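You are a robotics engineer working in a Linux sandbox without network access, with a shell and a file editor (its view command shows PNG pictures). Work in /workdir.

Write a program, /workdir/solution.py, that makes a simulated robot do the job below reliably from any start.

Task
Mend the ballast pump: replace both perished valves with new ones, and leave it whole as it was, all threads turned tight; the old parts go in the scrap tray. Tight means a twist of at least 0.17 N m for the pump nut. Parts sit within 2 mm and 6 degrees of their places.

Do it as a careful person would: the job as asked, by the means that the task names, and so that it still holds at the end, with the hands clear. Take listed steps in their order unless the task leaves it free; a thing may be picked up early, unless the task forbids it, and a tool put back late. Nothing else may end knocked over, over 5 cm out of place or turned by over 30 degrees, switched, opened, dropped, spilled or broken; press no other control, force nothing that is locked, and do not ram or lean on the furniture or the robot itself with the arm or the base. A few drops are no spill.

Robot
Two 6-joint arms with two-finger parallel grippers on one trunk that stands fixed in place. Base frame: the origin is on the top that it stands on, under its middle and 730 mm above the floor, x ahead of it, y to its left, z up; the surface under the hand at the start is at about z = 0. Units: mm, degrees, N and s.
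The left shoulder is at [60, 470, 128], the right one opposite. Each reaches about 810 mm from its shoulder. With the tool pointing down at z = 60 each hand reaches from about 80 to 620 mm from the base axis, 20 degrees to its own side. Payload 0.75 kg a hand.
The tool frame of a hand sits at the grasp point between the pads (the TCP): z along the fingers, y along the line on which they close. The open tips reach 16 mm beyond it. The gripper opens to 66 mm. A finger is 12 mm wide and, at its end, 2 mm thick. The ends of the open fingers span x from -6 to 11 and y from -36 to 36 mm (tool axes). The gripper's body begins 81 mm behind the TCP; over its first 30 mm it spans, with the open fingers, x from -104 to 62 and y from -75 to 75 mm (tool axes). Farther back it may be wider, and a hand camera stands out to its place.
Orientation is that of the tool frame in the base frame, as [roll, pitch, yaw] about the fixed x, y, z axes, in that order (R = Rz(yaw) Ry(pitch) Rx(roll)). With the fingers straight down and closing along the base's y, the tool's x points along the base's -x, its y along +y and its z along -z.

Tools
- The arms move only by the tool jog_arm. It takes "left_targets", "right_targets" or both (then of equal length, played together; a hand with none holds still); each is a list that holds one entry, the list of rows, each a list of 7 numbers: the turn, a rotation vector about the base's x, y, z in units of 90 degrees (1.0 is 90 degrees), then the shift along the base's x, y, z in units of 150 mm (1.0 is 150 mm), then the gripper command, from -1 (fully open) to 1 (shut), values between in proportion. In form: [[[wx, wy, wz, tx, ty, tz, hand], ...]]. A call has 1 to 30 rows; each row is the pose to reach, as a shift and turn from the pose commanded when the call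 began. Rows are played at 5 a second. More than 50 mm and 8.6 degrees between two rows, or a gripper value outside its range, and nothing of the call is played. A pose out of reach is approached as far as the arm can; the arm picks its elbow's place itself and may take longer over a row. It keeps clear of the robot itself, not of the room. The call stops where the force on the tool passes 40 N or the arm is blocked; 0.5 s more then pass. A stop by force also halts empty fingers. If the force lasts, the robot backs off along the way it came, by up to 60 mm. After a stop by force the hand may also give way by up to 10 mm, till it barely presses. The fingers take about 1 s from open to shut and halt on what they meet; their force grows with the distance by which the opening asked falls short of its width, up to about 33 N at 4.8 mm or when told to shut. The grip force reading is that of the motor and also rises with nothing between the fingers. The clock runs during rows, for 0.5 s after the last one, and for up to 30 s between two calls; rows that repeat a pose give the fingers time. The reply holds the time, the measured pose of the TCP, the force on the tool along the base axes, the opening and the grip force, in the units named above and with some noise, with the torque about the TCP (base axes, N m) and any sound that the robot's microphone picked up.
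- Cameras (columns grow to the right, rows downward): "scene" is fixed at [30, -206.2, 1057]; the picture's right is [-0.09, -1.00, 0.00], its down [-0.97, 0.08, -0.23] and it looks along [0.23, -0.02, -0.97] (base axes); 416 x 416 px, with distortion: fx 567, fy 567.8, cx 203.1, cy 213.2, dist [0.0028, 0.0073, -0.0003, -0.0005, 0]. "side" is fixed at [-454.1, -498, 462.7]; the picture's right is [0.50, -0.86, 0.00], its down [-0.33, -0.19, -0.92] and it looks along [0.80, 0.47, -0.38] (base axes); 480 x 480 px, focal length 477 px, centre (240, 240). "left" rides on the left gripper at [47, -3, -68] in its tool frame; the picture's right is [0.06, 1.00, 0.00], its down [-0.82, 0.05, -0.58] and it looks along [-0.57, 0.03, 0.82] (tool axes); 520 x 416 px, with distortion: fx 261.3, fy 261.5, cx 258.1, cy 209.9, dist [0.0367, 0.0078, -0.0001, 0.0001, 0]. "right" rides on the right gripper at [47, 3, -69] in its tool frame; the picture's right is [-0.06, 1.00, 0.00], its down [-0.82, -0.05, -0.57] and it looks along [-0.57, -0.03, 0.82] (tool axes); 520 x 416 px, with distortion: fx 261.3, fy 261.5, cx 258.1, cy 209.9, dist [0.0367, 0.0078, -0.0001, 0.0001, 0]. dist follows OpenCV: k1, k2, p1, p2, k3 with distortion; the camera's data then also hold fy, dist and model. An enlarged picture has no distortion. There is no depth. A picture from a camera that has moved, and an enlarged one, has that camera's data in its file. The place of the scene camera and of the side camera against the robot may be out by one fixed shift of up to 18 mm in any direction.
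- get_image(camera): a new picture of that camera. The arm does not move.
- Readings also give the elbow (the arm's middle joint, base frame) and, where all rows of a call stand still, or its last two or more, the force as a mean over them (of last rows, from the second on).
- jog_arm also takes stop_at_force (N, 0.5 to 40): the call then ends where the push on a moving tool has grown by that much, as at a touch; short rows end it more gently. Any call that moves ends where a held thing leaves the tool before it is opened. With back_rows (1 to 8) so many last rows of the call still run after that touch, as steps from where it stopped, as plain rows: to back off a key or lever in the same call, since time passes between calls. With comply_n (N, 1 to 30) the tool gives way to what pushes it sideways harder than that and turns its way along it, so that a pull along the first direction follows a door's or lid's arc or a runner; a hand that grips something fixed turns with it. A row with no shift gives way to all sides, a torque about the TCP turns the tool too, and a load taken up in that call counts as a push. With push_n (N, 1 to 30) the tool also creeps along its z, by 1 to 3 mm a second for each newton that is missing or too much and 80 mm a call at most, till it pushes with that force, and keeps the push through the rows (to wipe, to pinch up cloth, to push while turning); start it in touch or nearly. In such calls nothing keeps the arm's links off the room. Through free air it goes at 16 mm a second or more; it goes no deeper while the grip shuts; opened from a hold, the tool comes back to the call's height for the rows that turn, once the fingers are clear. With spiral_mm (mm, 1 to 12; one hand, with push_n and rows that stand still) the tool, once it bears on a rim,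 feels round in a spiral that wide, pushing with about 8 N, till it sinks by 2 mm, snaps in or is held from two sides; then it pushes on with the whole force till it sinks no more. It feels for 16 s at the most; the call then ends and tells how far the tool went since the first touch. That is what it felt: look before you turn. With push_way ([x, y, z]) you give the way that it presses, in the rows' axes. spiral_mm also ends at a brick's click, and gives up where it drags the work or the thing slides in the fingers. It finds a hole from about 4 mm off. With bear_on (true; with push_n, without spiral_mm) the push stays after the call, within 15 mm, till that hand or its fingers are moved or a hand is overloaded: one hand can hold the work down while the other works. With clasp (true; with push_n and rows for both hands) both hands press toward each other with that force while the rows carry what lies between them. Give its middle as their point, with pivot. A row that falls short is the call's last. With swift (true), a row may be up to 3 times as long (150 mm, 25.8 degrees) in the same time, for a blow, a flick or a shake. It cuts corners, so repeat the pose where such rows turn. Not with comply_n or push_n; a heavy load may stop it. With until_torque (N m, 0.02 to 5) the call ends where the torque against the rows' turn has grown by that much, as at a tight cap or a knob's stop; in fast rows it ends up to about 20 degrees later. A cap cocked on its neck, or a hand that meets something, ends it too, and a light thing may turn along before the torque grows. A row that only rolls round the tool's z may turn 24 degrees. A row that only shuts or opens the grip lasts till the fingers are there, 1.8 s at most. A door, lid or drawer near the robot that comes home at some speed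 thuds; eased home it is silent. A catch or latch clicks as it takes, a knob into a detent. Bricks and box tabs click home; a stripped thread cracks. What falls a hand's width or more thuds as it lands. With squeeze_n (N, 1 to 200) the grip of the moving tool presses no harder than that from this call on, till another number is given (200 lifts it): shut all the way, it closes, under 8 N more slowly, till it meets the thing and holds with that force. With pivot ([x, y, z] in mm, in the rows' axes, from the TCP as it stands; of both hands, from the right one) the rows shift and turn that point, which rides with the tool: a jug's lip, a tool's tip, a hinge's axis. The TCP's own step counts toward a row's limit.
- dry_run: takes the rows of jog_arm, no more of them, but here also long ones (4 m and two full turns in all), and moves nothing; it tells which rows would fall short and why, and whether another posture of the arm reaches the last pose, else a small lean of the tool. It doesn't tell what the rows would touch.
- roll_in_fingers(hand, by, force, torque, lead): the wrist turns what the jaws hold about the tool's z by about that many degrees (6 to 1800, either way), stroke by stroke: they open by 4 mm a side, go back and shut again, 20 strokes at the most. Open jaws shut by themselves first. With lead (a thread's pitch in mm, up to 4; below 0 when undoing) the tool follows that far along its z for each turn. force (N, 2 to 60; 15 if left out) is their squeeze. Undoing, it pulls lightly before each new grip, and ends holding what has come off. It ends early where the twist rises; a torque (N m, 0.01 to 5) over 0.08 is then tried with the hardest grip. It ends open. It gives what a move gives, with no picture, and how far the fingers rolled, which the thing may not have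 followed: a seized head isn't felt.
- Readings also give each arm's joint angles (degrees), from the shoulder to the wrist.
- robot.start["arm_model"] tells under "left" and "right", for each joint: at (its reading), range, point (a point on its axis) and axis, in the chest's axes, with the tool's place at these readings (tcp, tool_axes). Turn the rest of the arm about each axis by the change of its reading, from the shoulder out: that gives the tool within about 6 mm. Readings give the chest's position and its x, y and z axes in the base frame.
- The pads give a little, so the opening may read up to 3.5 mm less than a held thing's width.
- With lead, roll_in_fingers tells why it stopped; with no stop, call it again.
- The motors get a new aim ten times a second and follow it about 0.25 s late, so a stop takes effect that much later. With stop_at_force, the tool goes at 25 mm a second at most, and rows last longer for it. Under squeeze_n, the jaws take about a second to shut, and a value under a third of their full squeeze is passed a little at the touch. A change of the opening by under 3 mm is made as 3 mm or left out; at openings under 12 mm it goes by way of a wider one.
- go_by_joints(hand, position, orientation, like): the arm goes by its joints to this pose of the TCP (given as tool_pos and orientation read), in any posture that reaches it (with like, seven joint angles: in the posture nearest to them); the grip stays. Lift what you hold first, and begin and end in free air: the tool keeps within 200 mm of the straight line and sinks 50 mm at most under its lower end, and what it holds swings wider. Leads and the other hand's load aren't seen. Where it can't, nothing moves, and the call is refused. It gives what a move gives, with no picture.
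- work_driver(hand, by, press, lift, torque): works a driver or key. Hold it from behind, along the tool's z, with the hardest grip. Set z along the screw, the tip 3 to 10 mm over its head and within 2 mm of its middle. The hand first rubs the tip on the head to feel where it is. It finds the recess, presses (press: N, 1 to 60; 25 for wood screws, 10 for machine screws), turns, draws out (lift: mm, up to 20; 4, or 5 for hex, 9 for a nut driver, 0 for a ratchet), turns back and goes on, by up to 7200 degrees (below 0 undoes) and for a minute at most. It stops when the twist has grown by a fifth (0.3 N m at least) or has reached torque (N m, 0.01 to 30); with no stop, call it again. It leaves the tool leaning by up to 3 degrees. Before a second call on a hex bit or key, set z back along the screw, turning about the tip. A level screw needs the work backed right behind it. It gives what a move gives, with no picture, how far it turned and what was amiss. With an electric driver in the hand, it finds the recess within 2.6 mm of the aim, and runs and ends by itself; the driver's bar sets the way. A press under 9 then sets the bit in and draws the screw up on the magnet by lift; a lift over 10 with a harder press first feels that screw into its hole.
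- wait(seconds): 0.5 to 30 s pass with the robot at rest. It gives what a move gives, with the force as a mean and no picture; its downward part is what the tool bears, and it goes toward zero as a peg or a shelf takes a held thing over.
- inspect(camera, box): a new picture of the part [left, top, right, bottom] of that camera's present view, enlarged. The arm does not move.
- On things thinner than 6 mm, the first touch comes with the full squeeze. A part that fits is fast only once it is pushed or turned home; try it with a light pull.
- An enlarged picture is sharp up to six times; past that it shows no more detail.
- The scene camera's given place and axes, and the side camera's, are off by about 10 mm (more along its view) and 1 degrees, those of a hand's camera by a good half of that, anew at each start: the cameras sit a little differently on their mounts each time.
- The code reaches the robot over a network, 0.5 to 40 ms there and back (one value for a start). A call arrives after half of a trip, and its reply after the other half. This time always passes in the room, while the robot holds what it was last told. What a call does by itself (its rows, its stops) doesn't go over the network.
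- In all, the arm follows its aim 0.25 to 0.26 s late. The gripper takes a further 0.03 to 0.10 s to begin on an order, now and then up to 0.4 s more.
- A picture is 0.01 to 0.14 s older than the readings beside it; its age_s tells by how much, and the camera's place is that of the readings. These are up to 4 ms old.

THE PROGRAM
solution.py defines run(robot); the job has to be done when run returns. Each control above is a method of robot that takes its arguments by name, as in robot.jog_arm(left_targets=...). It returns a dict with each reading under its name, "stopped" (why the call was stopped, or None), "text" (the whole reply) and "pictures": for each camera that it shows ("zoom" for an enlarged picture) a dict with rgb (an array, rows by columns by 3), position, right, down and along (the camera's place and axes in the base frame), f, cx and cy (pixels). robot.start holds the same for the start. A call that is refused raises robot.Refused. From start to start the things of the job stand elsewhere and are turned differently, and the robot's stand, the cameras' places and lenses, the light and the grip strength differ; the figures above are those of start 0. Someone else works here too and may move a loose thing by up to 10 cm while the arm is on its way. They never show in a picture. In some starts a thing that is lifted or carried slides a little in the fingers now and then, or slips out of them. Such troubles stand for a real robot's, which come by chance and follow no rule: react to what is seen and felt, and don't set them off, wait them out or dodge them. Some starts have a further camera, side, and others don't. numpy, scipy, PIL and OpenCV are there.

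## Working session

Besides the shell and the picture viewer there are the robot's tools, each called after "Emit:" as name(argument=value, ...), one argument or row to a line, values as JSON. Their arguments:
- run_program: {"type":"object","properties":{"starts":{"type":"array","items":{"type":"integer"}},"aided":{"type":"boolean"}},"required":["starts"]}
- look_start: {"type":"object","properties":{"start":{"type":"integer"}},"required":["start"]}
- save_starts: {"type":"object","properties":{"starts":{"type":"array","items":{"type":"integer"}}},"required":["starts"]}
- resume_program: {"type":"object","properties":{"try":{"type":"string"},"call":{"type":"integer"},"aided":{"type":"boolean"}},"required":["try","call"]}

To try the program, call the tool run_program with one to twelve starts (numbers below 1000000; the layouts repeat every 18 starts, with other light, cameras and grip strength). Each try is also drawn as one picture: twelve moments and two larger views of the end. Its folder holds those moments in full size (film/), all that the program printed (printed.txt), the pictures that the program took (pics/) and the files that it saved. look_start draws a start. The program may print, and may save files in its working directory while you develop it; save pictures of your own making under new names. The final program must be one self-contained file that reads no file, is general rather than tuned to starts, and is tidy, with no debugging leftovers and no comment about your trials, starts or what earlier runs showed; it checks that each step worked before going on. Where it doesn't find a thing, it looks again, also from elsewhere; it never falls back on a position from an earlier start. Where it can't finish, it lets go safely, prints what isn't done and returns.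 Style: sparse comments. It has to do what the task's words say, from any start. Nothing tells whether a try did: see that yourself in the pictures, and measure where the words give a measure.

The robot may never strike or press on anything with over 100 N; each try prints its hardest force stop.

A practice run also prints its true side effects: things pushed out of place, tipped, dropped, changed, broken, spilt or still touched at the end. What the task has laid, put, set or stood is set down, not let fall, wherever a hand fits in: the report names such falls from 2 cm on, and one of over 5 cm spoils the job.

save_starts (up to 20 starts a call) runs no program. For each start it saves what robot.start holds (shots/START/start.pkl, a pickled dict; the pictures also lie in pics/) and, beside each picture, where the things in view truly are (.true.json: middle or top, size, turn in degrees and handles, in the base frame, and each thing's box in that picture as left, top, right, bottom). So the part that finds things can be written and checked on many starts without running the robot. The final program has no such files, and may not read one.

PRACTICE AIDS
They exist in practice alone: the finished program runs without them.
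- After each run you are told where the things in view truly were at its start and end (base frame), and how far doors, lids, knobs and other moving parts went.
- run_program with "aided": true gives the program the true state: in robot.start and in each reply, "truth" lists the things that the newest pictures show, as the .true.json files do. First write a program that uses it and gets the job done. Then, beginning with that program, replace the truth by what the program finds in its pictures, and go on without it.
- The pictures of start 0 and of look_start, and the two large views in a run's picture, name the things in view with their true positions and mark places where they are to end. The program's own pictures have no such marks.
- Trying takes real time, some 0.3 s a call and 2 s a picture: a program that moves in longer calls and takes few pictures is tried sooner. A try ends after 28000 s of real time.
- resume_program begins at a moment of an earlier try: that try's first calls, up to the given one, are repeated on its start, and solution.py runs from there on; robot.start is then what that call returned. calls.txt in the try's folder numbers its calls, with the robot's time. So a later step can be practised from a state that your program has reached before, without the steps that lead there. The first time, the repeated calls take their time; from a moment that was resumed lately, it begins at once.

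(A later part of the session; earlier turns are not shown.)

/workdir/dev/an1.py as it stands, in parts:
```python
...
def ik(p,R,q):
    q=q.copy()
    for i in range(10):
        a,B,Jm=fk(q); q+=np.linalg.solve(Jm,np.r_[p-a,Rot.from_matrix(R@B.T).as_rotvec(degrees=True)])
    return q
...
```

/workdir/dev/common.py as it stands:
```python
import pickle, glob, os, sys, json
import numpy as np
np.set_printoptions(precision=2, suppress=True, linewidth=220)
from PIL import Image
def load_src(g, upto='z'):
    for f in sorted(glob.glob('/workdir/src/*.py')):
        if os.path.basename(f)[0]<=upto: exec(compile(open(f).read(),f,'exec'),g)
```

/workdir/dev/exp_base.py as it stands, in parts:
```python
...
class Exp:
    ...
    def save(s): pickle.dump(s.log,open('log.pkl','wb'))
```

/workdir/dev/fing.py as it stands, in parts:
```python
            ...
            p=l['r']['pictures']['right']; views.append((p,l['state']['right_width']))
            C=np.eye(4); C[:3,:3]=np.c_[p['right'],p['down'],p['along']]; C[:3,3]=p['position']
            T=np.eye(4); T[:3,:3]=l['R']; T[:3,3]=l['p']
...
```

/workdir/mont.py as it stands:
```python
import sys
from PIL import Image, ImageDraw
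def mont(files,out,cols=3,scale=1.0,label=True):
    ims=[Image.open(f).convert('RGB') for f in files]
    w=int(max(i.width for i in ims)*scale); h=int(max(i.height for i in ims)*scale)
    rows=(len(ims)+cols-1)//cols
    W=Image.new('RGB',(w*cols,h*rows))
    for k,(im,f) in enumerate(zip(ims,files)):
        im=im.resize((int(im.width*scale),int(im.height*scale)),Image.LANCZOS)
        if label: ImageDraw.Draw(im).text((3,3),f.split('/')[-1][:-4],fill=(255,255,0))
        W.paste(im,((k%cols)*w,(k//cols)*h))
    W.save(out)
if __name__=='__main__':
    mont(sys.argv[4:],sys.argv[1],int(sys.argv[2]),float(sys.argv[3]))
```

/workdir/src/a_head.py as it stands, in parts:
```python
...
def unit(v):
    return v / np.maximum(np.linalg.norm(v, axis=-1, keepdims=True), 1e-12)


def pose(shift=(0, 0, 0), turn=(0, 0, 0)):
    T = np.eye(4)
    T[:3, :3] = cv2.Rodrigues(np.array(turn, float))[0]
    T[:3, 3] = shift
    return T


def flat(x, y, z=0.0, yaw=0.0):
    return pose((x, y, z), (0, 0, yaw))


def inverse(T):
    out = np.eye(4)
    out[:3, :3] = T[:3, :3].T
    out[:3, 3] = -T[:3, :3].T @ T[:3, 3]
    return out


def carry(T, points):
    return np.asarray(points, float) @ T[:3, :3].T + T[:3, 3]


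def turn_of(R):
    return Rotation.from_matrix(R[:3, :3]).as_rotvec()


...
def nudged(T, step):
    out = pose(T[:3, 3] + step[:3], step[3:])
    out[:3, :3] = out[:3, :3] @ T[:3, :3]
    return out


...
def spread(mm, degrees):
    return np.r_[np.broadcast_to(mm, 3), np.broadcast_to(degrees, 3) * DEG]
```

```bash
cd /workdir; cat > src/c_sight.py <<'EOF'


# ---------------------------------------------------------------- solids and their outlines

class Solid:
    """A box, or a cylinder along its own z, that is painted in one colour."""

    def __init__(self, paint, low, high, round_=False, bevel=0.0, at=None, traced=True):
        low, high = np.array(low, float), np.array(high, float)
        self.paint, self.round, self.bevel, self.traced = paint, round_, bevel, traced
        self.half = (high - low) / 2
        self.at = (np.eye(4) if at is None else at) @ pose((high + low) / 2)

    def depth(self, eye, rays):
        """How far along each ray the solid begins; eye and rays in its own axes."""
        rays = np.where(abs(rays) < 1e-9, 1e-9, rays)
        a, b = (-self.half - eye) / rays, (self.half - eye) / rays
        near, far = np.minimum(a, b), np.maximum(a, b)
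        if self.round:
            qa = (rays[:, :2] ** 2).sum(1)
            qb = rays[:, :2] @ eye[:2]
            disc = qb ** 2 - qa * (eye[:2] @ eye[:2] - self.half[0] ** 2)
            root = np.sqrt(np.maximum(disc, 0))
            enter = np.where(disc > 0, np.maximum(near[:, 2], (-qb - root) / qa), np.inf)
            leave = np.minimum(far[:, 2], (-qb + root) / qa)
        else:
            enter, leave = near.max(1), far.min(1)
        return np.where((enter <= leave) & (enter > 0), enter, np.inf)

    def outline(self, eye, step):
        """Points, tangents and outward normals of the outline seen from eye."""
        core = self.half - self.bevel
        points, tangents = self.rims(eye, core, step) if self.round else self.edges(eye, core, step)
        normals = unit(np.cross(tangents, points - eye))
        normals *= np.sign((normals * points).sum(1))[:, None]
        return points + self.bevel * normals, tangents, normals

    def edges(self, eye, core, step):
        points, tangents = [np.zeros((0, 3))], [np.zeros((0, 3))]
        for k in range(3):
            i, j = (k + 1) % 3, (k + 2) % 3
            n = int(min(2 * core[k] / step, 40))
            for si, sj in ((1, 1), (1, -1), (-1, 1), (-1, -1)):
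                if n and (si * eye[i] > self.half[i]) != (sj * eye[j] > self.half[j]):
                    p = np.zeros((n, 3))
                    p[:, k] = ((np.arange(n) + 0.5) * 2 / n - 1) * core[k]
                    p[:, i], p[:, j] = si * core[i], sj * core[j]
                    points.append(p)
                    tangents.append(np.tile(np.eye(3)[k], (n, 1)))
        return np.vstack(points), np.vstack(tangents)

    def rims(self, eye, core, step):
        n = int(np.clip(2 * np.pi * core[0] / step, 12, 40))
        angle = np.arange(n) * 2 * np.pi / n
        out = np.c_[np.cos(angle), np.sin(angle), np.zeros(n)]
        side_seen = out @ eye > self.half[0]
        points, tangents = [], []
        for s in (1, -1):
            keep = side_seen != (s * eye[2] > self.half[2])
            points.append(out[keep] * core[0] + [0, 0, s * core[2]])
            tangents.append(np.cross([0, 0, 1], out[keep]))
        n, off = int(min(2 * core[2] / step, 20)), np.hypot(*eye[:2])
        if n and off > self.half[0]:
            z = ((np.arange(n) + 0.5) * 2 / n - 1) * core[2]
            for s in (1, -1):
                a = np.arctan2(eye[1], eye[0]) + s * np.arccos(core[0] / off)
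                points.append(np.c_[np.full(n, np.cos(a) * core[0]), np.full(n, np.sin(a) * core[0]), z])
                tangents.append(np.tile([0.0, 0, 1], (n, 1)))
        return np.vstack(points), np.vstack(tangents)


def block(paint, x, y, z, **more):
    return Solid(paint, *zip(x, y, z), **more)


def rod(paint, x, y, radius, z, **more):
    return Solid(paint, (x - radius, y - radius, z[0]), (x + radius, y + radius, z[1]), True, **more)


def cast(placed, rays):
    """Index of the solid that each ray meets first (-1: none); solids placed in camera axes."""
    best, which = np.full(len(rays), np.inf), np.full(len(rays), -1)
    for k, (solid, T) in enumerate(placed):
        depth = solid.depth(-T[:3, 3] @ T[:3, :3], rays @ T[:3, :3])
        which = np.where(depth < best, k, which)
        best = np.minimum(best, depth)
    return which


def place(shape, T):
    return [(solid, T @ solid.at) for solid in shape]


# ---------------------------------------------------------------- pictures

def tint(rgb):
    """Log brightness, log red/green and log blue/green."""
    r, g, b = np.moveaxis(np.log(rgb + 6.0), -1, 0)
    return np.stack([(r + g + b) / 3, r - g, b - g], -1)


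class Picture:
    def __init__(self, data):
        self.rgb = np.asarray(data["rgb"], np.float32)
        self.soft = cv2.GaussianBlur(self.rgb, (0, 0), 0.6)
        self.size = np.array(self.rgb.shape[1::-1])
        self.focal = np.array([data["f"], data.get("fy", data["f"])], float)
        self.centre = np.array([data["cx"], data["cy"]], float)
        self.k = np.asarray(data.get("dist", np.zeros(5)), float)[:2]
        axes = np.c_[data["right"], data["down"], data["along"]]
        self.given = pose(data["position"], turn_of(axes))
        self.wedges = []

    def pixels(self, points):
        x = points[..., :2] / np.maximum(points[..., 2:], 1e-6)
        r2 = np.minimum((x ** 2).sum(-1, keepdims=True), 9)
        return x * (1 + self.k[0] * r2 + self.k[1] * r2 ** 2) * self.focal + self.centre

    def rays(self, pixels):
        x = bent = (np.asarray(pixels, float) - self.centre) / self.focal
        for _ in range(4):
            r2 = (x ** 2).sum(-1, keepdims=True)
            x = bent / (1 + self.k[0] * r2 + self.k[1] * r2 ** 2)
        return np.concatenate([x, np.ones_like(x[..., :1])], -1)

    def colours(self, pixels):
        at = (pixels - 0.5).astype(np.float32).reshape(len(pixels), -1, 2)
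        found = cv2.remap(self.soft, at[..., 0], at[..., 1], cv2.INTER_LINEAR, borderMode=cv2.BORDER_REPLICATE)
        return found.reshape(*pixels.shape[:-1], 3)

    def clear(self, pixels, margin=4.0):
        """Which pixels lie inside the picture and off the fingers."""
        ok = ((pixels > margin) & (pixels < self.size - margin)).all(-1)
        rays = unit(self.rays(np.clip(pixels, 0, self.size)))
        for planes in self.wedges:
            ok &= (rays @ planes.T).max(-1) > margin / self.focal[0]
        return ok


class Trace:
    """The visible outline of a shape in a picture, with the colour step expected across it."""

    def __init__(self, picture, shape, T, others=(), ground="mat"):
        placed = place(shape, T)
        found = [[np.zeros((0, 3))] * 3 + [np.zeros(0, int)]]
        for k, (solid, S) in enumerate(placed):
            if solid.traced and S[2, 3] > 5:
                step = 4 * np.linalg.norm(S[:3, 3]) / picture.focal[0]
                p, t, n = solid.outline(-S[:3, 3] @ S[:3, :3], step)
                found.append([carry(S, p), t @ S[:3, :3].T, n @ S[:3, :3].T, np.full(len(p), k)])
        p, t, n, owner = map(np.concatenate, zip(*found))
        at = picture.pixels(p)
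        along = unit(picture.pixels(p + 0.1 * t) - at)
        normal = np.c_[along[:, 1], -along[:, 0]]
        normal *= np.sign(((picture.pixels(p + 0.1 * n) - at) * normal).sum(1))[:, None]
        keep = picture.clear(at) & (p[:, 2] > 5)
        p, at, normal, owner = p[keep], at[keep], normal[keep], owner[keep]

        placed += list(others)
        paints = np.array([solid.paint for solid, _ in placed] + [ground])
        probes = at[:, None] + np.array([-3, -1.2, 1.2, 3])[:, None] * normal[:, None]
        met = cast(placed, picture.rays(probes).reshape(-1, 3)).reshape(-1, 4)
        seen = paints[met]
        keep = ((met[:, 1] == owner) & (seen[:, 0] == seen[:, 1]) & (seen[:, 2] == seen[:, 3])
                & (seen[:, 1] != seen[:, 2]))
        self.points = carry(inverse(T), p[keep])
        self.at, self.normal, self.owner = at[keep], normal[keep], owner[keep]
        self.sides = seen[keep, 1:3]
        steps = [colour_step(*sides) for sides in self.sides]
        self.step = np.array([s[0] for s in steps]).reshape(-1, 3)
        self.loose = np.array([s[1] for s in steps])

    def response(self, change):
        """How well changes of tint (one row per outline point) match the expected step."""
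        match = np.einsum("n...c,nc->n...", change, self.step)
        return match + self.loose.reshape(-1, *[1] * (match.ndim - 1)) * abs(change[..., 0])

    def slide(self, picture, reach):
        """The shift in the picture, within reach pixels, that best lays the outline on edges."""
        gaps = np.arange(-reach, reach + 0.1, 1.0 if reach < 15 else 2.0)
        shifts = np.stack(np.meshgrid(gaps, gaps), -1).reshape(-1, 2)
        at = self.at[:, None] + shifts
        side = 2.5 * self.normal[:, None]
        change = tint(picture.colours(at + side)) - tint(picture.colours(at - side))
        score = np.clip(self.response(change), 0, 0.7).mean(0)
        return shifts[np.argmax(score - 0.02 * (shifts ** 2).sum(1) / reach ** 2)]

    def offsets(self, picture, reach):
        """Distance along each normal to the edge found there, and the strength of that edge."""
        steps = np.arange(-2 * reach - 6, 2 * reach + 7) / 2
        colours = picture.colours(self.at[:, None] + steps[:, None] * self.normal[:, None])
        tints = tint(colours)
        response = self.response(tints[:, 9:-3] - tints[:, 3:-9])
        best = np.argmax(np.minimum(response, 0.8 + 0.2 * response)
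                         * (1 - 0.4 * (steps[6:-6] / reach) ** 2), 1)
        rows = np.arange(len(best))
        strength = np.where((best > 0) & (best < 4 * reach), response[rows, best], 0)
        window = colours[rows[:, None], best[:, None] + np.arange(2, 11)]
        span = window[:, -1] - window[:, 0]
        share = np.einsum("nkc,nc->nk", window - window[:, :1], span) / ((span ** 2).sum(1)[:, None] + 1)
        return steps[best + 6] + 2.25 - np.clip(share, 0, 1).sum(1) / 2, strength


class Fit:
    """The pose of a shape in camera axes that lays its outline on the picture's edges.

    slack is the uncertainty of guess along and about the shape's own axes."""

    def __init__(self, picture, shape, guess, slack, others=(), reach=8, ground="mat"):
        self.pose, self.share, self.count = guess, 0.0, 0
        self.guess, self.prior = guess, np.diag(1 / np.asarray(slack) ** 2)
        self.information = self.prior
        for k, span in enumerate((reach, 6, 4, 3, 3) if reach > 6 else (reach, 3, 3)):
            trace = self.trace = Trace(picture, shape, self.pose, others, ground)
            if len(trace.at) < 8:
                self.share, self.count = 0.0, 0
                return
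            if k == 0 and reach > 6:
                offsets = trace.normal @ trace.slide(picture, reach)
                self.settle(picture, trace, offsets, np.ones(len(offsets)), 3.0, stiff=True)
                continue
            offsets, strength = trace.offsets(picture, span)
            weight = np.clip((strength - 0.12) / 0.4, 0, 1)
            self.miss = self.settle(picture, trace, offsets, weight, max(span / 4, 0.6))
            self.good = (weight > 0.1) & (abs(self.miss) < 1.0)
        self.share, self.count = self.good.mean(), int(self.good.sum())

    def settle(self, picture, trace, offsets, weight, width, stiff=False):
        aim = (trace.at * trace.normal).sum(1) + offsets
        noise = 0.35 * np.sqrt(1 + len(aim) / 30)
        prior = self.prior + (np.diag(1 / spread(1e3, 1.0) ** 2) if stiff else 0)

        def misses(T):
            return (picture.pixels(carry(T, trace.points)) * trace.normal).sum(1) - aim

        for k in range(6):
            miss = misses(self.pose)
            slope = np.stack([misses(self.pose @ pose(d[:3], d[3:])) - miss for d in np.eye(6) * 1e-4], 1) / 1e-4
            scale = width * (3 if k < 2 else 1) + (abs(offsets).max() if stiff else 0)
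            w = weight / (1 + (miss / scale) ** 2) ** 2 / noise ** 2
            self.information = (slope.T * w) @ slope + prior
            pull = (slope.T * w) @ miss + prior @ six(inverse(self.guess) @ self.pose)
            step = -np.linalg.solve(self.information, pull)
            self.pose = self.pose @ pose(step[:3], step[3:])
        return misses(self.pose)
EOF
cat > dev/pumpdim.py <<'EOF'
from common import *
load_src(globals(),'a'); exec(open('/workdir/src/c_sight.py').read())
from scipy.optimize import least_squares
PAINT={'mat':(0,-.27,-.22),'wood':(0,.33,-.4),'black':(-1.3,0,0),'green':(-.6,-1.2,-.5),'white':(.45,.04,-.03),'steel':(0,0,.03),'brass':(0,.17,-.6),'hole':(-1.3,0,0),'motor':(0,0,0)}
def colour_step(a,b):
    d=np.array(PAINT[b])-PAINT[a]; w=np.array([.15,1,1])
    if 'steel' in (a,b) and 'white' in (a,b): return np.zeros(3),3.0
    return d*w/((d*w)@d),0.0
def model(d):
    s=[block('wood',(d['wx0'],d['wx1']),(-d['wy'],d['wy']),(0,d['wz'])),
       block('black',(-d['bx'],d['bx']),(-d['by'],d['by']),(d['wz'],45),bevel=1.5),
       block('green',(-21,21),(-55,55),(45,59),bevel=d['hb']),
       block('white',(-21,21),(-55,55),(59,81),bevel=d['hb']),
       block('steel',(-10,10),(-55,55),(81,90),bevel=1,traced=False),
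       rod('motor',0,0,18,(20,80),at=pose((0,0,26),(0,np.pi/2,0)),traced=False)]
    for y in (-45,45):
        s+=[rod('brass',0,y,d['nr'],(90,d['nz']))]
        s+=[rod('brass',0,y*.39,5,(-40,-21),at=pose((0,0,70),(0,np.pi/2,0)),traced=False)]
    return s
D=dict(wx0=-36,wx1=78,wy=68,wz=8,bx=23,by=57,hb=2,nr=12.3,nz=102)
def draw(pic,fit,name,scale=2):
    im=cv2.resize(pic.rgb.astype(np.uint8),None,fx=scale,fy=scale,interpolation=cv2.INTER_CUBIC)
    for p,g in zip(pic.pixels(carry(fit.pose,fit.trace.points)),fit.good):
        cv2.circle(im,tuple(int(v*scale*16) for v in p-.5/scale),16,(0,255,255) if g else (255,0,255),-1,cv2.LINE_AA,4)
    Image.fromarray(im).save(name)
if __name__=='__main__':
    G=[-0.117, 4.956, 1.781, 0.363, 0.2, 0.448, 0.102]
    X=np.array([[ -4.44,0.57,3.66,0.43,-0.59,-0.27],[-12.66,0.42,3.16,-0.55,-0.06,-0.43],[-11.46,5.21,2.38,0.03,-0.63,0.76],[7.34,-2.69,-10.37,0.08,-0.1,0.59],[-2.97,0.07,4.37,-0.09,0.73,0.34],[6.23,-5.14,-10.59,-0.4,0.19,0.87],[-8.23,8.93,-2.5,-0.26,-0.21,0.03],[-2.62,-1.26,-9.1,0,-0.1,0.13]])*[1,1,1,DEG,DEG,DEG]
    M0=pose([47.03,3.01,-66.99],[-0.46967,-0.49799,1.57418])
    def wedges(M,w):
        out=[]
        for s in(-1,1):
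            y=w/2+G[0]; P1=np.array([G[1],s*y,16]); P2=np.array([-G[1],s*y,16]); P3=np.array([G[1],s*(y+G[2]),16])
            ch=carry(inverse(M),[P3+np.array([G[4],s*G[5],-1])*36,P3,P1,P2,P2+np.array([-G[3],s*G[6],-1])*50])
            n=unit(np.cross(ch[:-1],ch[1:])); c=carry(inverse(M),[0,s*(y+8),-10]); out.append(n*-np.sign(n@c)[:,None])
        return out
    V=[]
    for k,d in enumerate(sorted(glob.glob('/workdir/runs/005_*'))):
        L=pickle.load(open(d+'/log.pkl','rb')); M=nudged(M0,X[k])
        P=[t for t in L[0]['r']['truth'] if t['name']=='valve plate'][0]['centre']; W=flat(P[0],P[1])
        corr=np.eye(4)
        for l in L[1:]:
            if l['r']['pictures'] and l['tag'][0]!='g':
                pic=Picture(l['r']['pictures']['right']); pic.wedges=wedges(M,l['state']['right_width'])
                T=np.eye(4); T[:3,:3]=l['R']; T[:3,3]=l['p']
                g=inverse(T@M)@W
                f=Fit(pic,model(D),g,spread(20,5),reach=36)
                f=Fit(pic,model(D),f.pose,spread(20,5),reach=8)
                V.append(dict(run=d,k=k,tag=l['tag'],pic=pic,fit=f,T=T,M=M,W=W,q=l['state']['right_joint angles'],arm=L[0]['r']['arm_model']['right']))
        print(d,[round(v['fit'].share,2) for v in V if v['k']==k])
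    keys=list(D)
    for it in range(4):
        # dims by the reduced normal equations
        A=np.eye(len(keys))*1e-2; b=np.zeros(len(keys))
        for v in V:
            f=v['fit']=Fit(v['pic'],model(D),v['fit'].pose,spread(20,5),reach=5)
            if f.share<.5: continue
            pic=v['pic']; tr=Trace(pic,model(D),f.pose); off,st=tr.offsets(pic,3); w=np.clip((st-.12)/.4,0,1)/(1+(off/(1.5 if it<2 else .6))**2)**2
            m=lambda T,P: (pic.pixels(carry(T,P))*tr.normal).sum(1)
            m0=m(f.pose,tr.points)
            Jp=np.stack([m(f.pose@pose(e[:3],e[3:]),tr.points)-m0 for e in np.eye(6)*1e-4],1)/1e-4
            Jd=[]
            for key in keys:
                t2=Trace(pic,model({**D,key:D[key]+1e-4}),f.pose)
                Jd.append((m(f.pose,t2.points)-m0)/1e-4 if len(t2.at)==len(tr.at) else None)
            if any(j is None or abs(j).max()>20 for j in Jd): continue
            Jd=np.array(Jd).T; s=np.sqrt(w)[:,None]; Jp*=s; Jd*=s; r=off*s[:,0]
            Pj=Jp@np.linalg.pinv(Jp); Jd-=Pj@Jd; r-=Pj@r
            A+=Jd.T@Jd; b+=Jd.T@r
        for key,dv in zip(keys,np.linalg.solve(A,b)): D[key]+=dv
        print({k:round(float(x),2) for k,x in D.items()},np.mean([v['fit'].share for v in V]))
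    pickle.dump([{**{k:x for k,x in v.items() if k not in('pic','fit')},'pose':v['fit'].pose,'info':v['fit'].information,'share':v['fit'].share} for v in V],open('/workdir/dev/views.pkl','wb'))
    from collections import defaultdict
    acc=defaultdict(list)
    for v in V:
        tr=v['fit'].trace; c=tint(v['pic'].colours(tr.at+2.5*tr.normal))-tint(v['pic'].colours(tr.at-2.5*tr.normal))
        for s,x,g in zip(tr.sides,c,v['fit'].good): acc[tuple(map(str,s))].append(np.r_[x,g])
    for k,x in acc.items():
        if len(x)>100: print(k,len(x),np.mean(x,0),np.std(x,0))
    for i,j in enumerate([1,3,9,14,34,40]): draw(V[j]['pic'],V[j]['fit'],f'/workdir/pics/f{i}.png')
EOF
cd dev; time python3 pumpdim.py; cd ..; python3 mont.py pics/m.png 3 0.6 pics/f?.png
```

```text
/workdir/runs/005_start0 [np.float64(0.75), np.float64(0.73), np.float64(0.67), np.float64(0.68), np.float64(0.56), np.float64(0.66), np.float64(0.73), np.float64(0.88), np.float64(0.83), np.float64(0.7), np.float64(0.73), np.float64(0.62), np.float64(0.64), np.float64(0.68), np.float64(0.68), np.float64(0.68)]
/workdir/runs/005_start1 [np.float64(0.83), np.float64(0.64), np.float64(0.72), np.float64(0.73), np.float64(0.7), np.float64(0.74), np.float64(0.76), np.float64(0.85), np.float64(0.86), np.float64(0.75), np.float64(0.76), np.float64(0.69), np.float64(0.67), np.float64(0.7), np.float64(0.69), np.float64(0.63)]
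/workdir/runs/005_start12 [np.float64(0.89), np.float64(0.67), np.float64(0.78), np.float64(0.67), np.float64(0.8), np.float64(0.72), np.float64(0.72), np.float64(0.82), np.float64(0.88), np.float64(0.68), np.float64(0.69), np.float64(0.69), np.float64(0.73), np.float64(0.74), np.float64(0.68), np.float64(0.66)]
/workdir/runs/005_start14 [np.float64(0.74), np.float64(0.66), np.float64(0.86), np.float64(0.75), np.float64(0.61), np.float64(0.82), np.float64(0.85), np.float64(0.66), np.float64(0.92), np.float64(0.72), np.float64(0.49), np.float64(0.55), np.float64(0.83), np.float64(0.7), np.float64(0.66), np.float64(0.67)]
/workdir/runs/005_start15 [np.float64(0.76), np.float64(0.81), np.float64(0.65), np.float64(0.76), np.float64(0.66), np.float64(0.66), np.float64(0.67), np.float64(0.69), np.float64(0.8), np.float64(0.76), np.float64(0.47), np.float64(0.47), np.float64(0.8), np.float64(0.69), np.float64(0.65), np.float64(0.56)]
/workdir/runs/005_start2 [np.float64(0.8), np.float64(0.77), np.float64(0.71), np.float64(0.77), np.float64(0.74), np.float64(0.73), np.float64(0.8), np.float64(0.72), np.float64(0.76), np.float64(0.76), np.float64(0.5), np.float64(0.44), np.float64(0.69), np.float64(0.65), np.float64(0.72), np.float64(0.53)]
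/workdir/runs/005_start3 [np.float64(0.82), np.float64(0.71), np.float64(0.73), np.float64(0.73), np.float64(0.77), np.float64(0.72), np.float64(0.67), np.float64(0.89), np.float64(0.87), np.float64(0.79), np.float64(0.38), np.float64(0.59), np.float64(0.68), np.float64(0.68), np.float64(0.7), np.float64(0.66)]
/workdir/runs/005_start7 [np.float64(0.79), np.float64(0.78), np.float64(0.66), np.float64(0.76), np.float64(0.61), np.float64(0.69), np.float64(0.7), np.float64(0.81), np.float64(0.78), np.float64(0.8), np.float64(0.56), np.float64(0.49), np.float64(0.71), np.float64(0.7), np.float64(0.66), np.float64(0.6)]
{'wx0': -34.91, 'wx1': 79.6, 'wy': 66.49, 'wz': 8.19, 'bx': 22.54, 'by': 56.33, 'hb': 2.23, 'nr': 12.17, 'nz': 101.63} 0.7090673266145501
{'wx0': -34.07, 'wx1': 80.57, 'wy': 65.64, 'wz': 8.35, 'bx': 22.2, 'by': 55.92, 'hb': 2.49, 'nr': 12.12, 'nz': 101.28} 0.7902826898310928
{'wx0': -33.88, 'wx1': 80.85, 'wy': 65.48, 'wz': 8.35, 'bx': 22.18, 'by': 55.79, 'hb': 2.56, 'nr': 12.13, 'nz': 101.18} 0.8481583634553361
{'wx0': -33.76, 'wx1': 81.05, 'wy': 65.43, 'wz': 8.27, 'bx': 22.18, 'by': 55.72, 'hb': 2.58, 'nr': 12.14, 'nz': 101.12} 0.8548311671412477
('wood', 'mat') 7127 [-0.15 -0.3   0.15  0.99] [0.15 0.04 0.04 0.11]
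('black', 'wood') 2125 [ 0.47  0.15 -0.11  0.68] [0.37 0.07 0.06 0.47]
('white', 'mat') 1764 [-0.42 -0.15 -0.1   0.98] [0.18 0.07 0.03 0.12]
('white', 'wood') 1984 [-0.5   0.13 -0.2   0.99] [0.22 0.03 0.04 0.08]
('white', 'motor') 704 [-0.48  0.01 -0.01  0.92] [0.35 0.05 0.09 0.27]
('white', 'green') 592 [-0.77 -0.51 -0.22  0.77] [0.16 0.2  0.06 0.42]
('white', 'brass') 452 [-0.52  0.04 -0.26  0.86] [0.31 0.08 0.1  0.35]
('brass', 'wood') 276 [0.03 0.08 0.01 0.5 ] [0.5  0.06 0.14 0.5 ]
('brass', 'white') 2124 [ 0.13 -0.06  0.24  0.77] [0.37 0.06 0.13 0.42]
('brass', 'steel') 2137 [ 0.09 -0.07  0.24  0.58] [0.39 0.05 0.11 0.49]
('brass', 'mat') 2166 [-0.16 -0.15  0.15  0.76] [0.42 0.2  0.13 0.43]
('white', 'black') 359 [-1.31 -0.01 -0.1   1.  ] [0.23 0.05 0.06 0.  ]
('green', 'black') 556 [-0.4   0.55  0.22  0.71] [0.18 0.19 0.08 0.45]
real	0m47.770s
user	0m50.529s
sys	0m1.282s
```

View /workdir/pics/m.png

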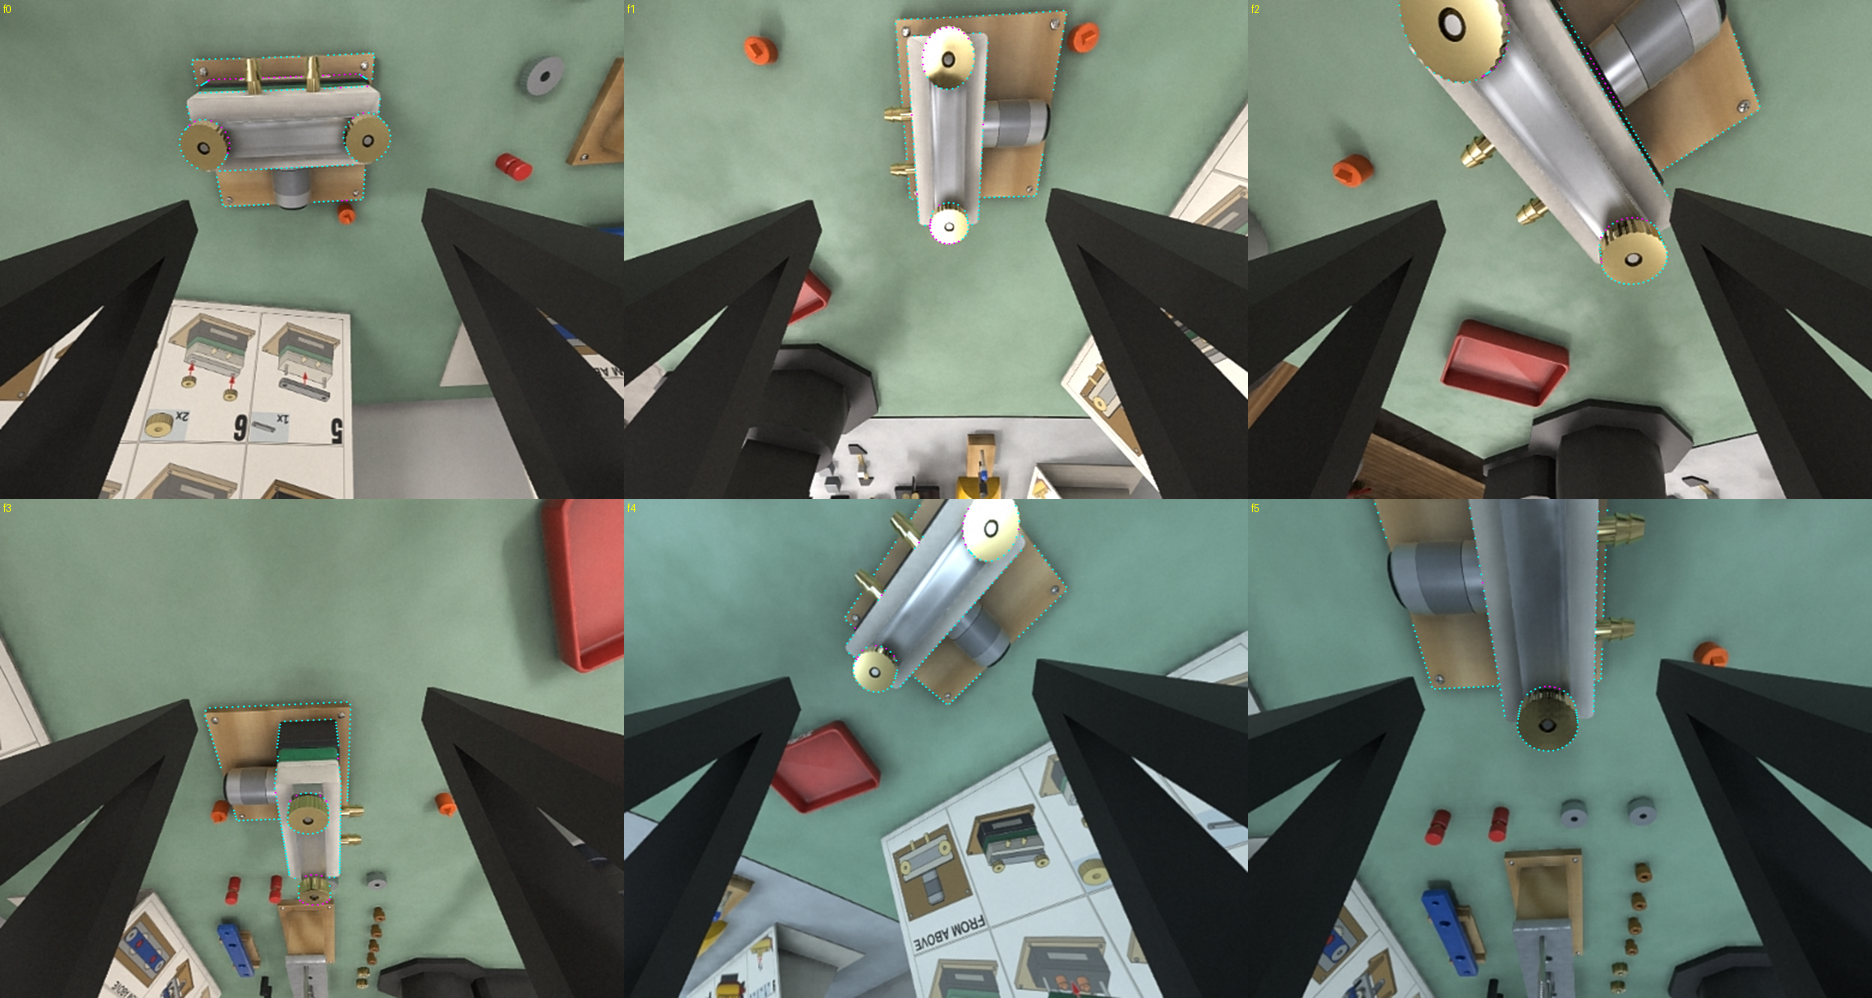

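```bash
cd /workdir/dev; python3 - <<'EOF'
s=open('pumpdim.py').read()
s=s.replace("PAINT={'mat':(0,-.27,-.22),'wood':(0,.33,-.4),'black':(-1.3,0,0),'green':(-.6,-1.2,-.5),'white':(.45,.04,-.03),'steel':(0,0,.03),'brass':(0,.17,-.6),'hole':(-1.3,0,0),'motor':(0,0,0)}","PAINT={'mat':(-.42,-.13,-.11),'wood':(-.35,.17,-.25),'black':(-1.2,.02,-.06),'green':(-.8,-.55,-.25),'white':(0,.03,-.03),'steel':(-.2,0,-.02),'brass':(-.25,.08,-.28),'hole':(-1.3,0,0),'motor':(-.48,.02,-.03)}")
s=s.replace("D=dict(wx0=-36,wx1=78,wy=68,wz=8,bx=23,by=57,hb=2,nr=12.3,nz=102)","D=dict(wx0=-33.5,wx1=81.3,wy=65.3,wz=8.1,bx=22.2,by=55.7,hb=2.5,nr=12.15,nz=101,hx=21,hy=55,hz=81,z0=0)")
s=s.replace("block('white',(-21,21),(-55,55),(59,81)","block('white',(-d['hx'],d['hx']),(-d['hy'],d['hy']),(59,d['hz'])").replace("(0,d['wz'])),","(d['z0'],d['wz'])),").replace("range(4):","range(7):").replace("print(d,[round","0 and print(d,[round").replace("A=np.eye(len(keys))*1e-2","A=np.eye(len(keys))*1")
s=s.replace("    for i,j in enumerate([1,3","    if 0:\n      for i,j in enumerate([1,3").replace("if len(x)>100","if 0")
open('pumpdim.py','w').write(s)
EOF
time python3 pumpdim.py
cat > kin.py <<'EOF'
from common import *
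load_src(globals(),'a')
from scipy.optimize import least_squares
V=pickle.load(open('views.pkl','rb'))
J=[0,1,3,4,5,6]
def mk(m):
    ch=np.array([0,0,128.]); pts=np.array(m['point'])[J]+ch; ax=unit(np.array(m['axis'])[J]); q0=np.array(m['at'])[J]*DEG
    T0=pose(np.array(m['tcp'])+ch,turn_of(np.array(m['tool_axes']).T))
    def fk(q):
        T=np.eye(4)
        for i in range(6): T=T@pose(pts[i])@pose(turn=ax[i]*(q[i]-q0[i]))@pose(-pts[i])
        return T@T0
    return fk
S=[1,1,1,DEG,DEG,DEG]
for k in range(8):
    vs=[v for v in V if v['k']==k]; fk=mk(vs[0]['arm'])
    if k in(0,):
        for v in vs:
            Tt=v['W']@inverse(v['pose'])@inverse(v['M'])
            print(v['tag'].ljust(5),round(v['share'],2),gap(v['T'],Tt)/S,np.array(v['q'])[J],np.sqrt(np.diag(np.linalg.inv(v['info'])))/S)
    def res(z,show=False):
        r=[]
        for v in vs:
            q=np.array(v['q'])[J]*DEG
            Tp=fk(q+z[:6]*DEG)@inverse(fk(q))@v['T']
            Tt=nudged(v['W'],z[12:18]*S)@inverse(v['pose'])@inverse(nudged(v['M'],z[6:12]*S))
            r.append(gap(Tp,Tt)/S)
        if show: return np.array(r)
        return np.r_[(np.array(r)/[.5,.5,.5,.2,.2,.2]).ravel(),z[:6]/3,z[6:12]/[5,5,.1,.5,.5,.1],z[12:]/[1,1,.1,.01,.01,.3]]
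    s=least_squares(res,np.zeros(18),loss='soft_l1')
    print(vs[0]['run'][-8:],'dq',s.x[:6],'dM',s.x[6:12],'dW',s.x[12:15],'rms',np.sqrt((res(s.x,True)**2).mean(0)))
    if k==0: print(res(s.x,True))
EOF
python3 kin.py
```

```text
{'wx0': -33.53, 'wx1': 81.18, 'wy': 65.3, 'wz': 7.93, 'bx': 22.15, 'by': 55.66, 'hb': 0.83, 'nr': 12.14, 'nz': 100.58, 'hx': 20.94, 'hy': 54.77, 'hz': 79.23, 'z0': 0.21} 0.8809052278300029
{'wx0': -33.51, 'wx1': 81.0, 'wy': 65.19, 'wz': 8.23, 'bx': 22.09, 'by': 55.58, 'hb': 0.36, 'nr': 12.12, 'nz': 100.56, 'hx': 20.9, 'hy': 54.61, 'hz': 78.88, 'z0': 0.76} 0.8877433306375349
{'wx0': -33.59, 'wx1': 81.2, 'wy': 65.34, 'wz': 7.66, 'bx': 22.17, 'by': 55.62, 'hb': -0.47, 'nr': 12.13, 'nz': 100.48, 'hx': 20.9, 'hy': 54.62, 'hz': 78.16, 'z0': 0.23} 0.89201114890702
{'wx0': -33.67, 'wx1': 81.35, 'wy': 65.46, 'wz': 7.13, 'bx': 22.25, 'by': 55.67, 'hb': -1.3, 'nr': 12.15, 'nz': 100.34, 'hx': 20.91, 'hy': 54.67, 'hz': 77.38, 'z0': -0.33} 0.8854398648306445
{'wx0': -33.73, 'wx1': 81.5, 'wy': 65.56, 'wz': 6.62, 'bx': 22.31, 'by': 55.71, 'hb': -2.13, 'nr': 12.17, 'nz': 100.16, 'hx': 20.91, 'hy': 54.74, 'hz': 76.51, 'z0': -0.91} 0.8801741139460526
{'wx0': -33.78, 'wx1': 81.6, 'wy': 65.64, 'wz': 6.16, 'bx': 22.38, 'by': 55.76, 'hb': -2.92, 'nr': 12.2, 'nz': 99.95, 'hx': 20.93, 'hy': 54.83, 'hz': 75.53, 'z0': -1.43} 0.8900047923728494
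{'wx0': -33.81, 'wx1': 81.67, 'wy': 65.69, 'wz': 5.79, 'bx': 22.43, 'by': 55.78, 'hb': -3.6, 'nr': 12.22, 'nz': 99.62, 'hx': 20.94, 'hy': 54.84, 'hz': 74.6, 'z0': -1.98} 0.8950330283688013
high  0.89 [-10.32   6.72  -2.53   3.25   0.44   2.03] [ 61.1   0.8  74.3  -0.9 104.6  60.8] [0.25 0.23 0.68 0.2  0.19 0.18]
y180  0.84 [-10.02   6.43  -2.55   3.44   0.3    1.46] [60.3 13.  75.7  0.1 91.3 60.2] [0.13 0.18 0.33 0.15 0.11 0.1 ]
y135  0.88 [-9.01  9.02 -2.52  3.39  0.22  1.37] [ 60.4  13.4  75.4   0.   91.6 105.4] [0.13 0.15 0.35 0.13 0.11 0.1 ]
y90   0.92 [-6.38 10.   -2.48  3.31  0.12  1.4 ] [ 60.7  13.4  75.3  -0.2  91.7 150.8] [0.14 0.13 0.37 0.11 0.11 0.1 ]
y45   0.87 [-4.65 10.   -2.39  3.14  0.18  1.43] [ 60.3  13.4  75.3  -0.4  91.3 174.8] [0.17 0.14 0.41 0.11 0.15 0.11]
y135  0.9 [-9.01  9.29 -2.33  3.34  0.17  1.4 ] [ 60.   13.4  75.1   0.3  92.  105.1] [0.13 0.15 0.35 0.13 0.11 0.1 ]
y225  0.85 [-8.7   3.97 -2.75  3.31  0.39  1.47] [60.1 13.3 74.9  0.1 91.9 14.7] [0.15 0.17 0.31 0.12 0.1  0.1 ]
y270  0.97 [-6.3   3.   -2.39  3.28  0.41  1.37] [ 60.3  13.3  75.7   0.1  91.5 -29.6] [0.13 0.27 0.4  0.15 0.1  0.1 ]
low   0.97 [-5.92  2.74 -2.41  3.21  0.45  1.05] [ 62.2  18.   80.9   0.1  80.9 -28. ] [0.12 0.26 0.32 0.14 0.08 0.14]
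low   0.86 [-4.15  9.75 -2.5   3.06  0.2   0.98] [  59.5   14.1   89.4    0.    79.1 -175.1] [0.09 0.19 0.22 0.13 0.08 0.09]
low   0.88 [-4.19  9.85 -2.74  3.12  0.12  1.04] [  59.9   13.9   89.6   -0.4   79.  -175.2] [0.1  0.18 0.19 0.12 0.08 0.09]
low   0.95 [-4.28  9.83 -2.77  3.13  0.11  0.98] [  60.2   13.8   89.7   -0.4   79.1 -175.3] [0.12 0.19 0.19 0.13 0.08 0.11]
far   0.95 [-4.29  9.8  -2.58  3.07  0.2   1.04] [  60.8   13.8   89.7   -0.9   79.  -175.4] [0.11 0.17 0.18 0.11 0.08 0.09]
far   0.95 [-4.48  9.98 -2.66  3.05  0.24  1.03] [  61.3   13.7   89.9   -1.3   79.  -175.3] [0.11 0.18 0.18 0.11 0.08 0.09]
far   0.89 [-5.16  4.39 -3.03  3.02 -0.43  0.75] [ 46.3  -8.5 112.5   0.   76.8 -43.1] [0.16 0.35 0.39 0.19 0.13 0.14]
far   0.93 [-7.34  7.53 -8.82  2.08  0.89  1.89] [ 66.2  43.8  28.3   0.3 111.1 156.2] [0.18 0.31 0.41 0.19 0.14 0.13]
5_start0 dq [ 0.2   0.13  0.32  1.89 -3.02 -1.67] dM [ 3.78 -0.37  0.03 -0.15  0.02 -0.  ] dW [3.95 5.53 0.03] rms [0.4  0.99 1.45 0.28 0.11 0.07]
[[-0.39 -0.39 -0.23 -0.02  0.11  0.11]
 [-0.07 -0.14 -0.17  0.11 -0.03  0.05]
 [ 0.06 -0.31 -0.21  0.09 -0.01 -0.05]
 [ 0.15 -0.66 -0.18  0.12 -0.07 -0.03]
 [ 0.19 -0.41 -0.09  0.02  0.01 -0.01]
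 [-0.03 -0.03 -0.05  0.03 -0.04 -0.01]
 [-0.12 -0.01 -0.21  0.04 -0.03  0.03]
 [-0.41 -0.08  0.28  0.11 -0.06 -0.04]
 [ 0.31  0.11  0.21  0.08 -0.08 -0.04]
 [ 0.05  0.23  0.27 -0.06  0.05  0.04]
 [ 0.14  0.29  0.07  0.01 -0.05  0.07]
 [ 0.13  0.26  0.04  0.02 -0.08  0.01]
 [ 0.29  0.22  0.28 -0.02 -0.03  0.05]
 [ 0.24  0.38  0.25 -0.03 -0.03  0.02]
 [-1.26  1.99 -0.66 -0.08 -0.07 -0.18]
 [-0.53 -3.24 -5.71 -1.09  0.36 -0.05]]
5_start1 dq [-0.74  0.4   0.46  0.76  0.74  1.4 ] dM [ 3.89 -0.34  0.03 -0.17  0.02  0.  ] dW [-0.45  0.06  0.03] rms [0.41 0.67 0.37 0.11 0.09 0.07]
_start12 dq [-0.46  0.21  0.27  0.16  0.24 -1.43] dM [ 3.5  -0.34  0.02 -0.17  0.07 -0.  ] dW [-0.23  0.17  0.02] rms [0.31 0.47 0.53 0.09 0.09 0.1 ]
_start14 dq [ 2.25  0.45  0.58 -4.32 -2.49  1.14] dM [ 3.2  -0.3   0.03 -0.16  0.01  0.  ] dW [ 0.46 -0.25  0.03] rms [0.45 0.58 0.62 0.1  0.1  0.09]
_start15 dq [ 0.57  0.36  0.16 -2.15  0.26 -0.87] dM [ 3.22 -0.16  0.03 -0.13  0.1  -0.  ] dW [-0.81 -0.82  0.03] rms [0.28 0.49 0.57 0.07 0.14 0.07]
5_start2 dq [-1.19  0.52 -0.31  0.78  2.41 -4.01] dM [ 3.08 -0.3   0.02 -0.12  0.12 -0.  ] dW [-0.93 -0.27  0.02] rms [0.31 0.68 0.71 0.09 0.16 0.07]
5_start3 dq [-0.94  0.01  0.39  1.69  0.22  5.65] dM [ 3.26 -0.08  0.03 -0.1   0.06  0.  ] dW [-0.12  0.89  0.03] rms [0.32 0.68 0.53 0.1  0.12 0.05]
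5_start7 dq [-0.32 -0.1   0.68  0.54 -0.62 -2.75] dM [ 3.23 -0.18  0.04 -0.15  0.1  -0.  ] dW [-0.05  0.32  0.04] rms [0.29 0.65 0.49 0.1  0.1  0.05]
real	1m27.820s
user	2m1.320s
sys	0m1.216s
```

```bash
cd /workdir/dev; cat > an2.py <<'EOF'
import sys
sys.argv=['x','/workdir/runs/004_start0/log.pkl']
from an1 import *
rows=[]
for l in L[1:]:
    if 'time' not in l['r']: continue
    q=np.array(l['state']['right_joint angles'])[J]
    qm=ik(l['p'],l['R'],q); qc=ik(l['cp'],l['cR'],q); Jm=fk(qm)[2]
    Jm[:3]*=180/np.pi/1000
    F=l['state'].get('right_mean force',l['state']['right_wrist_force'])
    tau=Jm.T@np.r_[F,l['state']['right_moment']]
    if l['tag']=='hyst': rows.append(np.r_[qm-qc,tau])
rows=np.array(rows)
for i in range(6):
    a,b=np.polyfit(rows[:,i],rows[:,6+i],1); print(i,'Nm/deg %.2f'%a,'zero at %.2f'%(-b/a),'res Nm %.3f'%np.std(rows[:,6+i]-a*rows[:,i]-b),'lag range',rows[:,i].min().round(2),rows[:,i].max().round(2),'tau range',rows[:,6+i].min().round(2),rows[:,6+i].max().round(2))
print([k for k in L[40]['r']])
# quantisation
qs=np.array([ik(l['p'],l['R'],np.array(l['state']['right_joint angles'])[J]) for l in L[1:] if l['tag']=='hyst' ])
print(np.round(np.diff(qs[:,0]),3))
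EOF
python3 an2.py
```

```text
0 Nm/deg 0.72 zero at -0.15 res Nm 0.236 lag range -0.42 0.16 tau range -0.5 0.51
1 Nm/deg 0.07 zero at -1.38 res Nm 0.715 lag range -0.64 1.76 tau range -1.27 1.38
2 Nm/deg 4.44 zero at 0.57 res Nm 0.847 lag range -0.01 1.23 tau range -2.93 2.84
3 Nm/deg -0.17 zero at 0.32 res Nm 0.125 lag range 0.41 0.57 tau range -0.3 0.2
4 Nm/deg -4.82 zero at -0.11 res Nm 0.687 lag range -0.42 0.2 tau range -1.91 1.64
5 Nm/deg 0.05 zero at -0.20 res Nm 0.021 lag range -0.6 0.02 tau range -0.06 0.04
['stopped', 'text', 'time', 'left_tool_pos', 'left_orientation', 'left_wrist_force', 'left_moment', 'left_width', 'left_gripper_force', 'left_joint angles', 'left_elbow', 'right_tool_pos', 'right_orientation', 'right_wrist_force', 'right_moment', 'right_width', 'right_gripper_force', 'right_joint angles', 'right_elbow', "right joints allow a turn about the tool's z of", 'chest position', 'chest axes', 'truth', 'pictures']
[-0.12 -0.23 -0.29 -0.18 -0.25 -0.03  0.01  0.28  0.14  0.23  0.2   0.23  0.24  0.22  0.39  0.2   0.26  0.01 -0.22 -0.23 -0.23 -0.23 -0.25  0.    0.06  0.03  0.16  0.06  0.09  0.01  0.02 -0.01 -0.09
 -0.03 -0.28 -0.15 -0.12 -0.1  -0.23 -0.05 -0.19  0.    0.06  0.03  0.16  0.03  0.28  0.   -0.01  0.04 -0.01 -0.02 -0.01  0.04  0.02 -0.05  0.02  0.04  0.01  0.03 -0.07  0.03  0.    0.04 -0.06  0.01
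 -0.   -0.01  0.04 -0.07  0.03]
```

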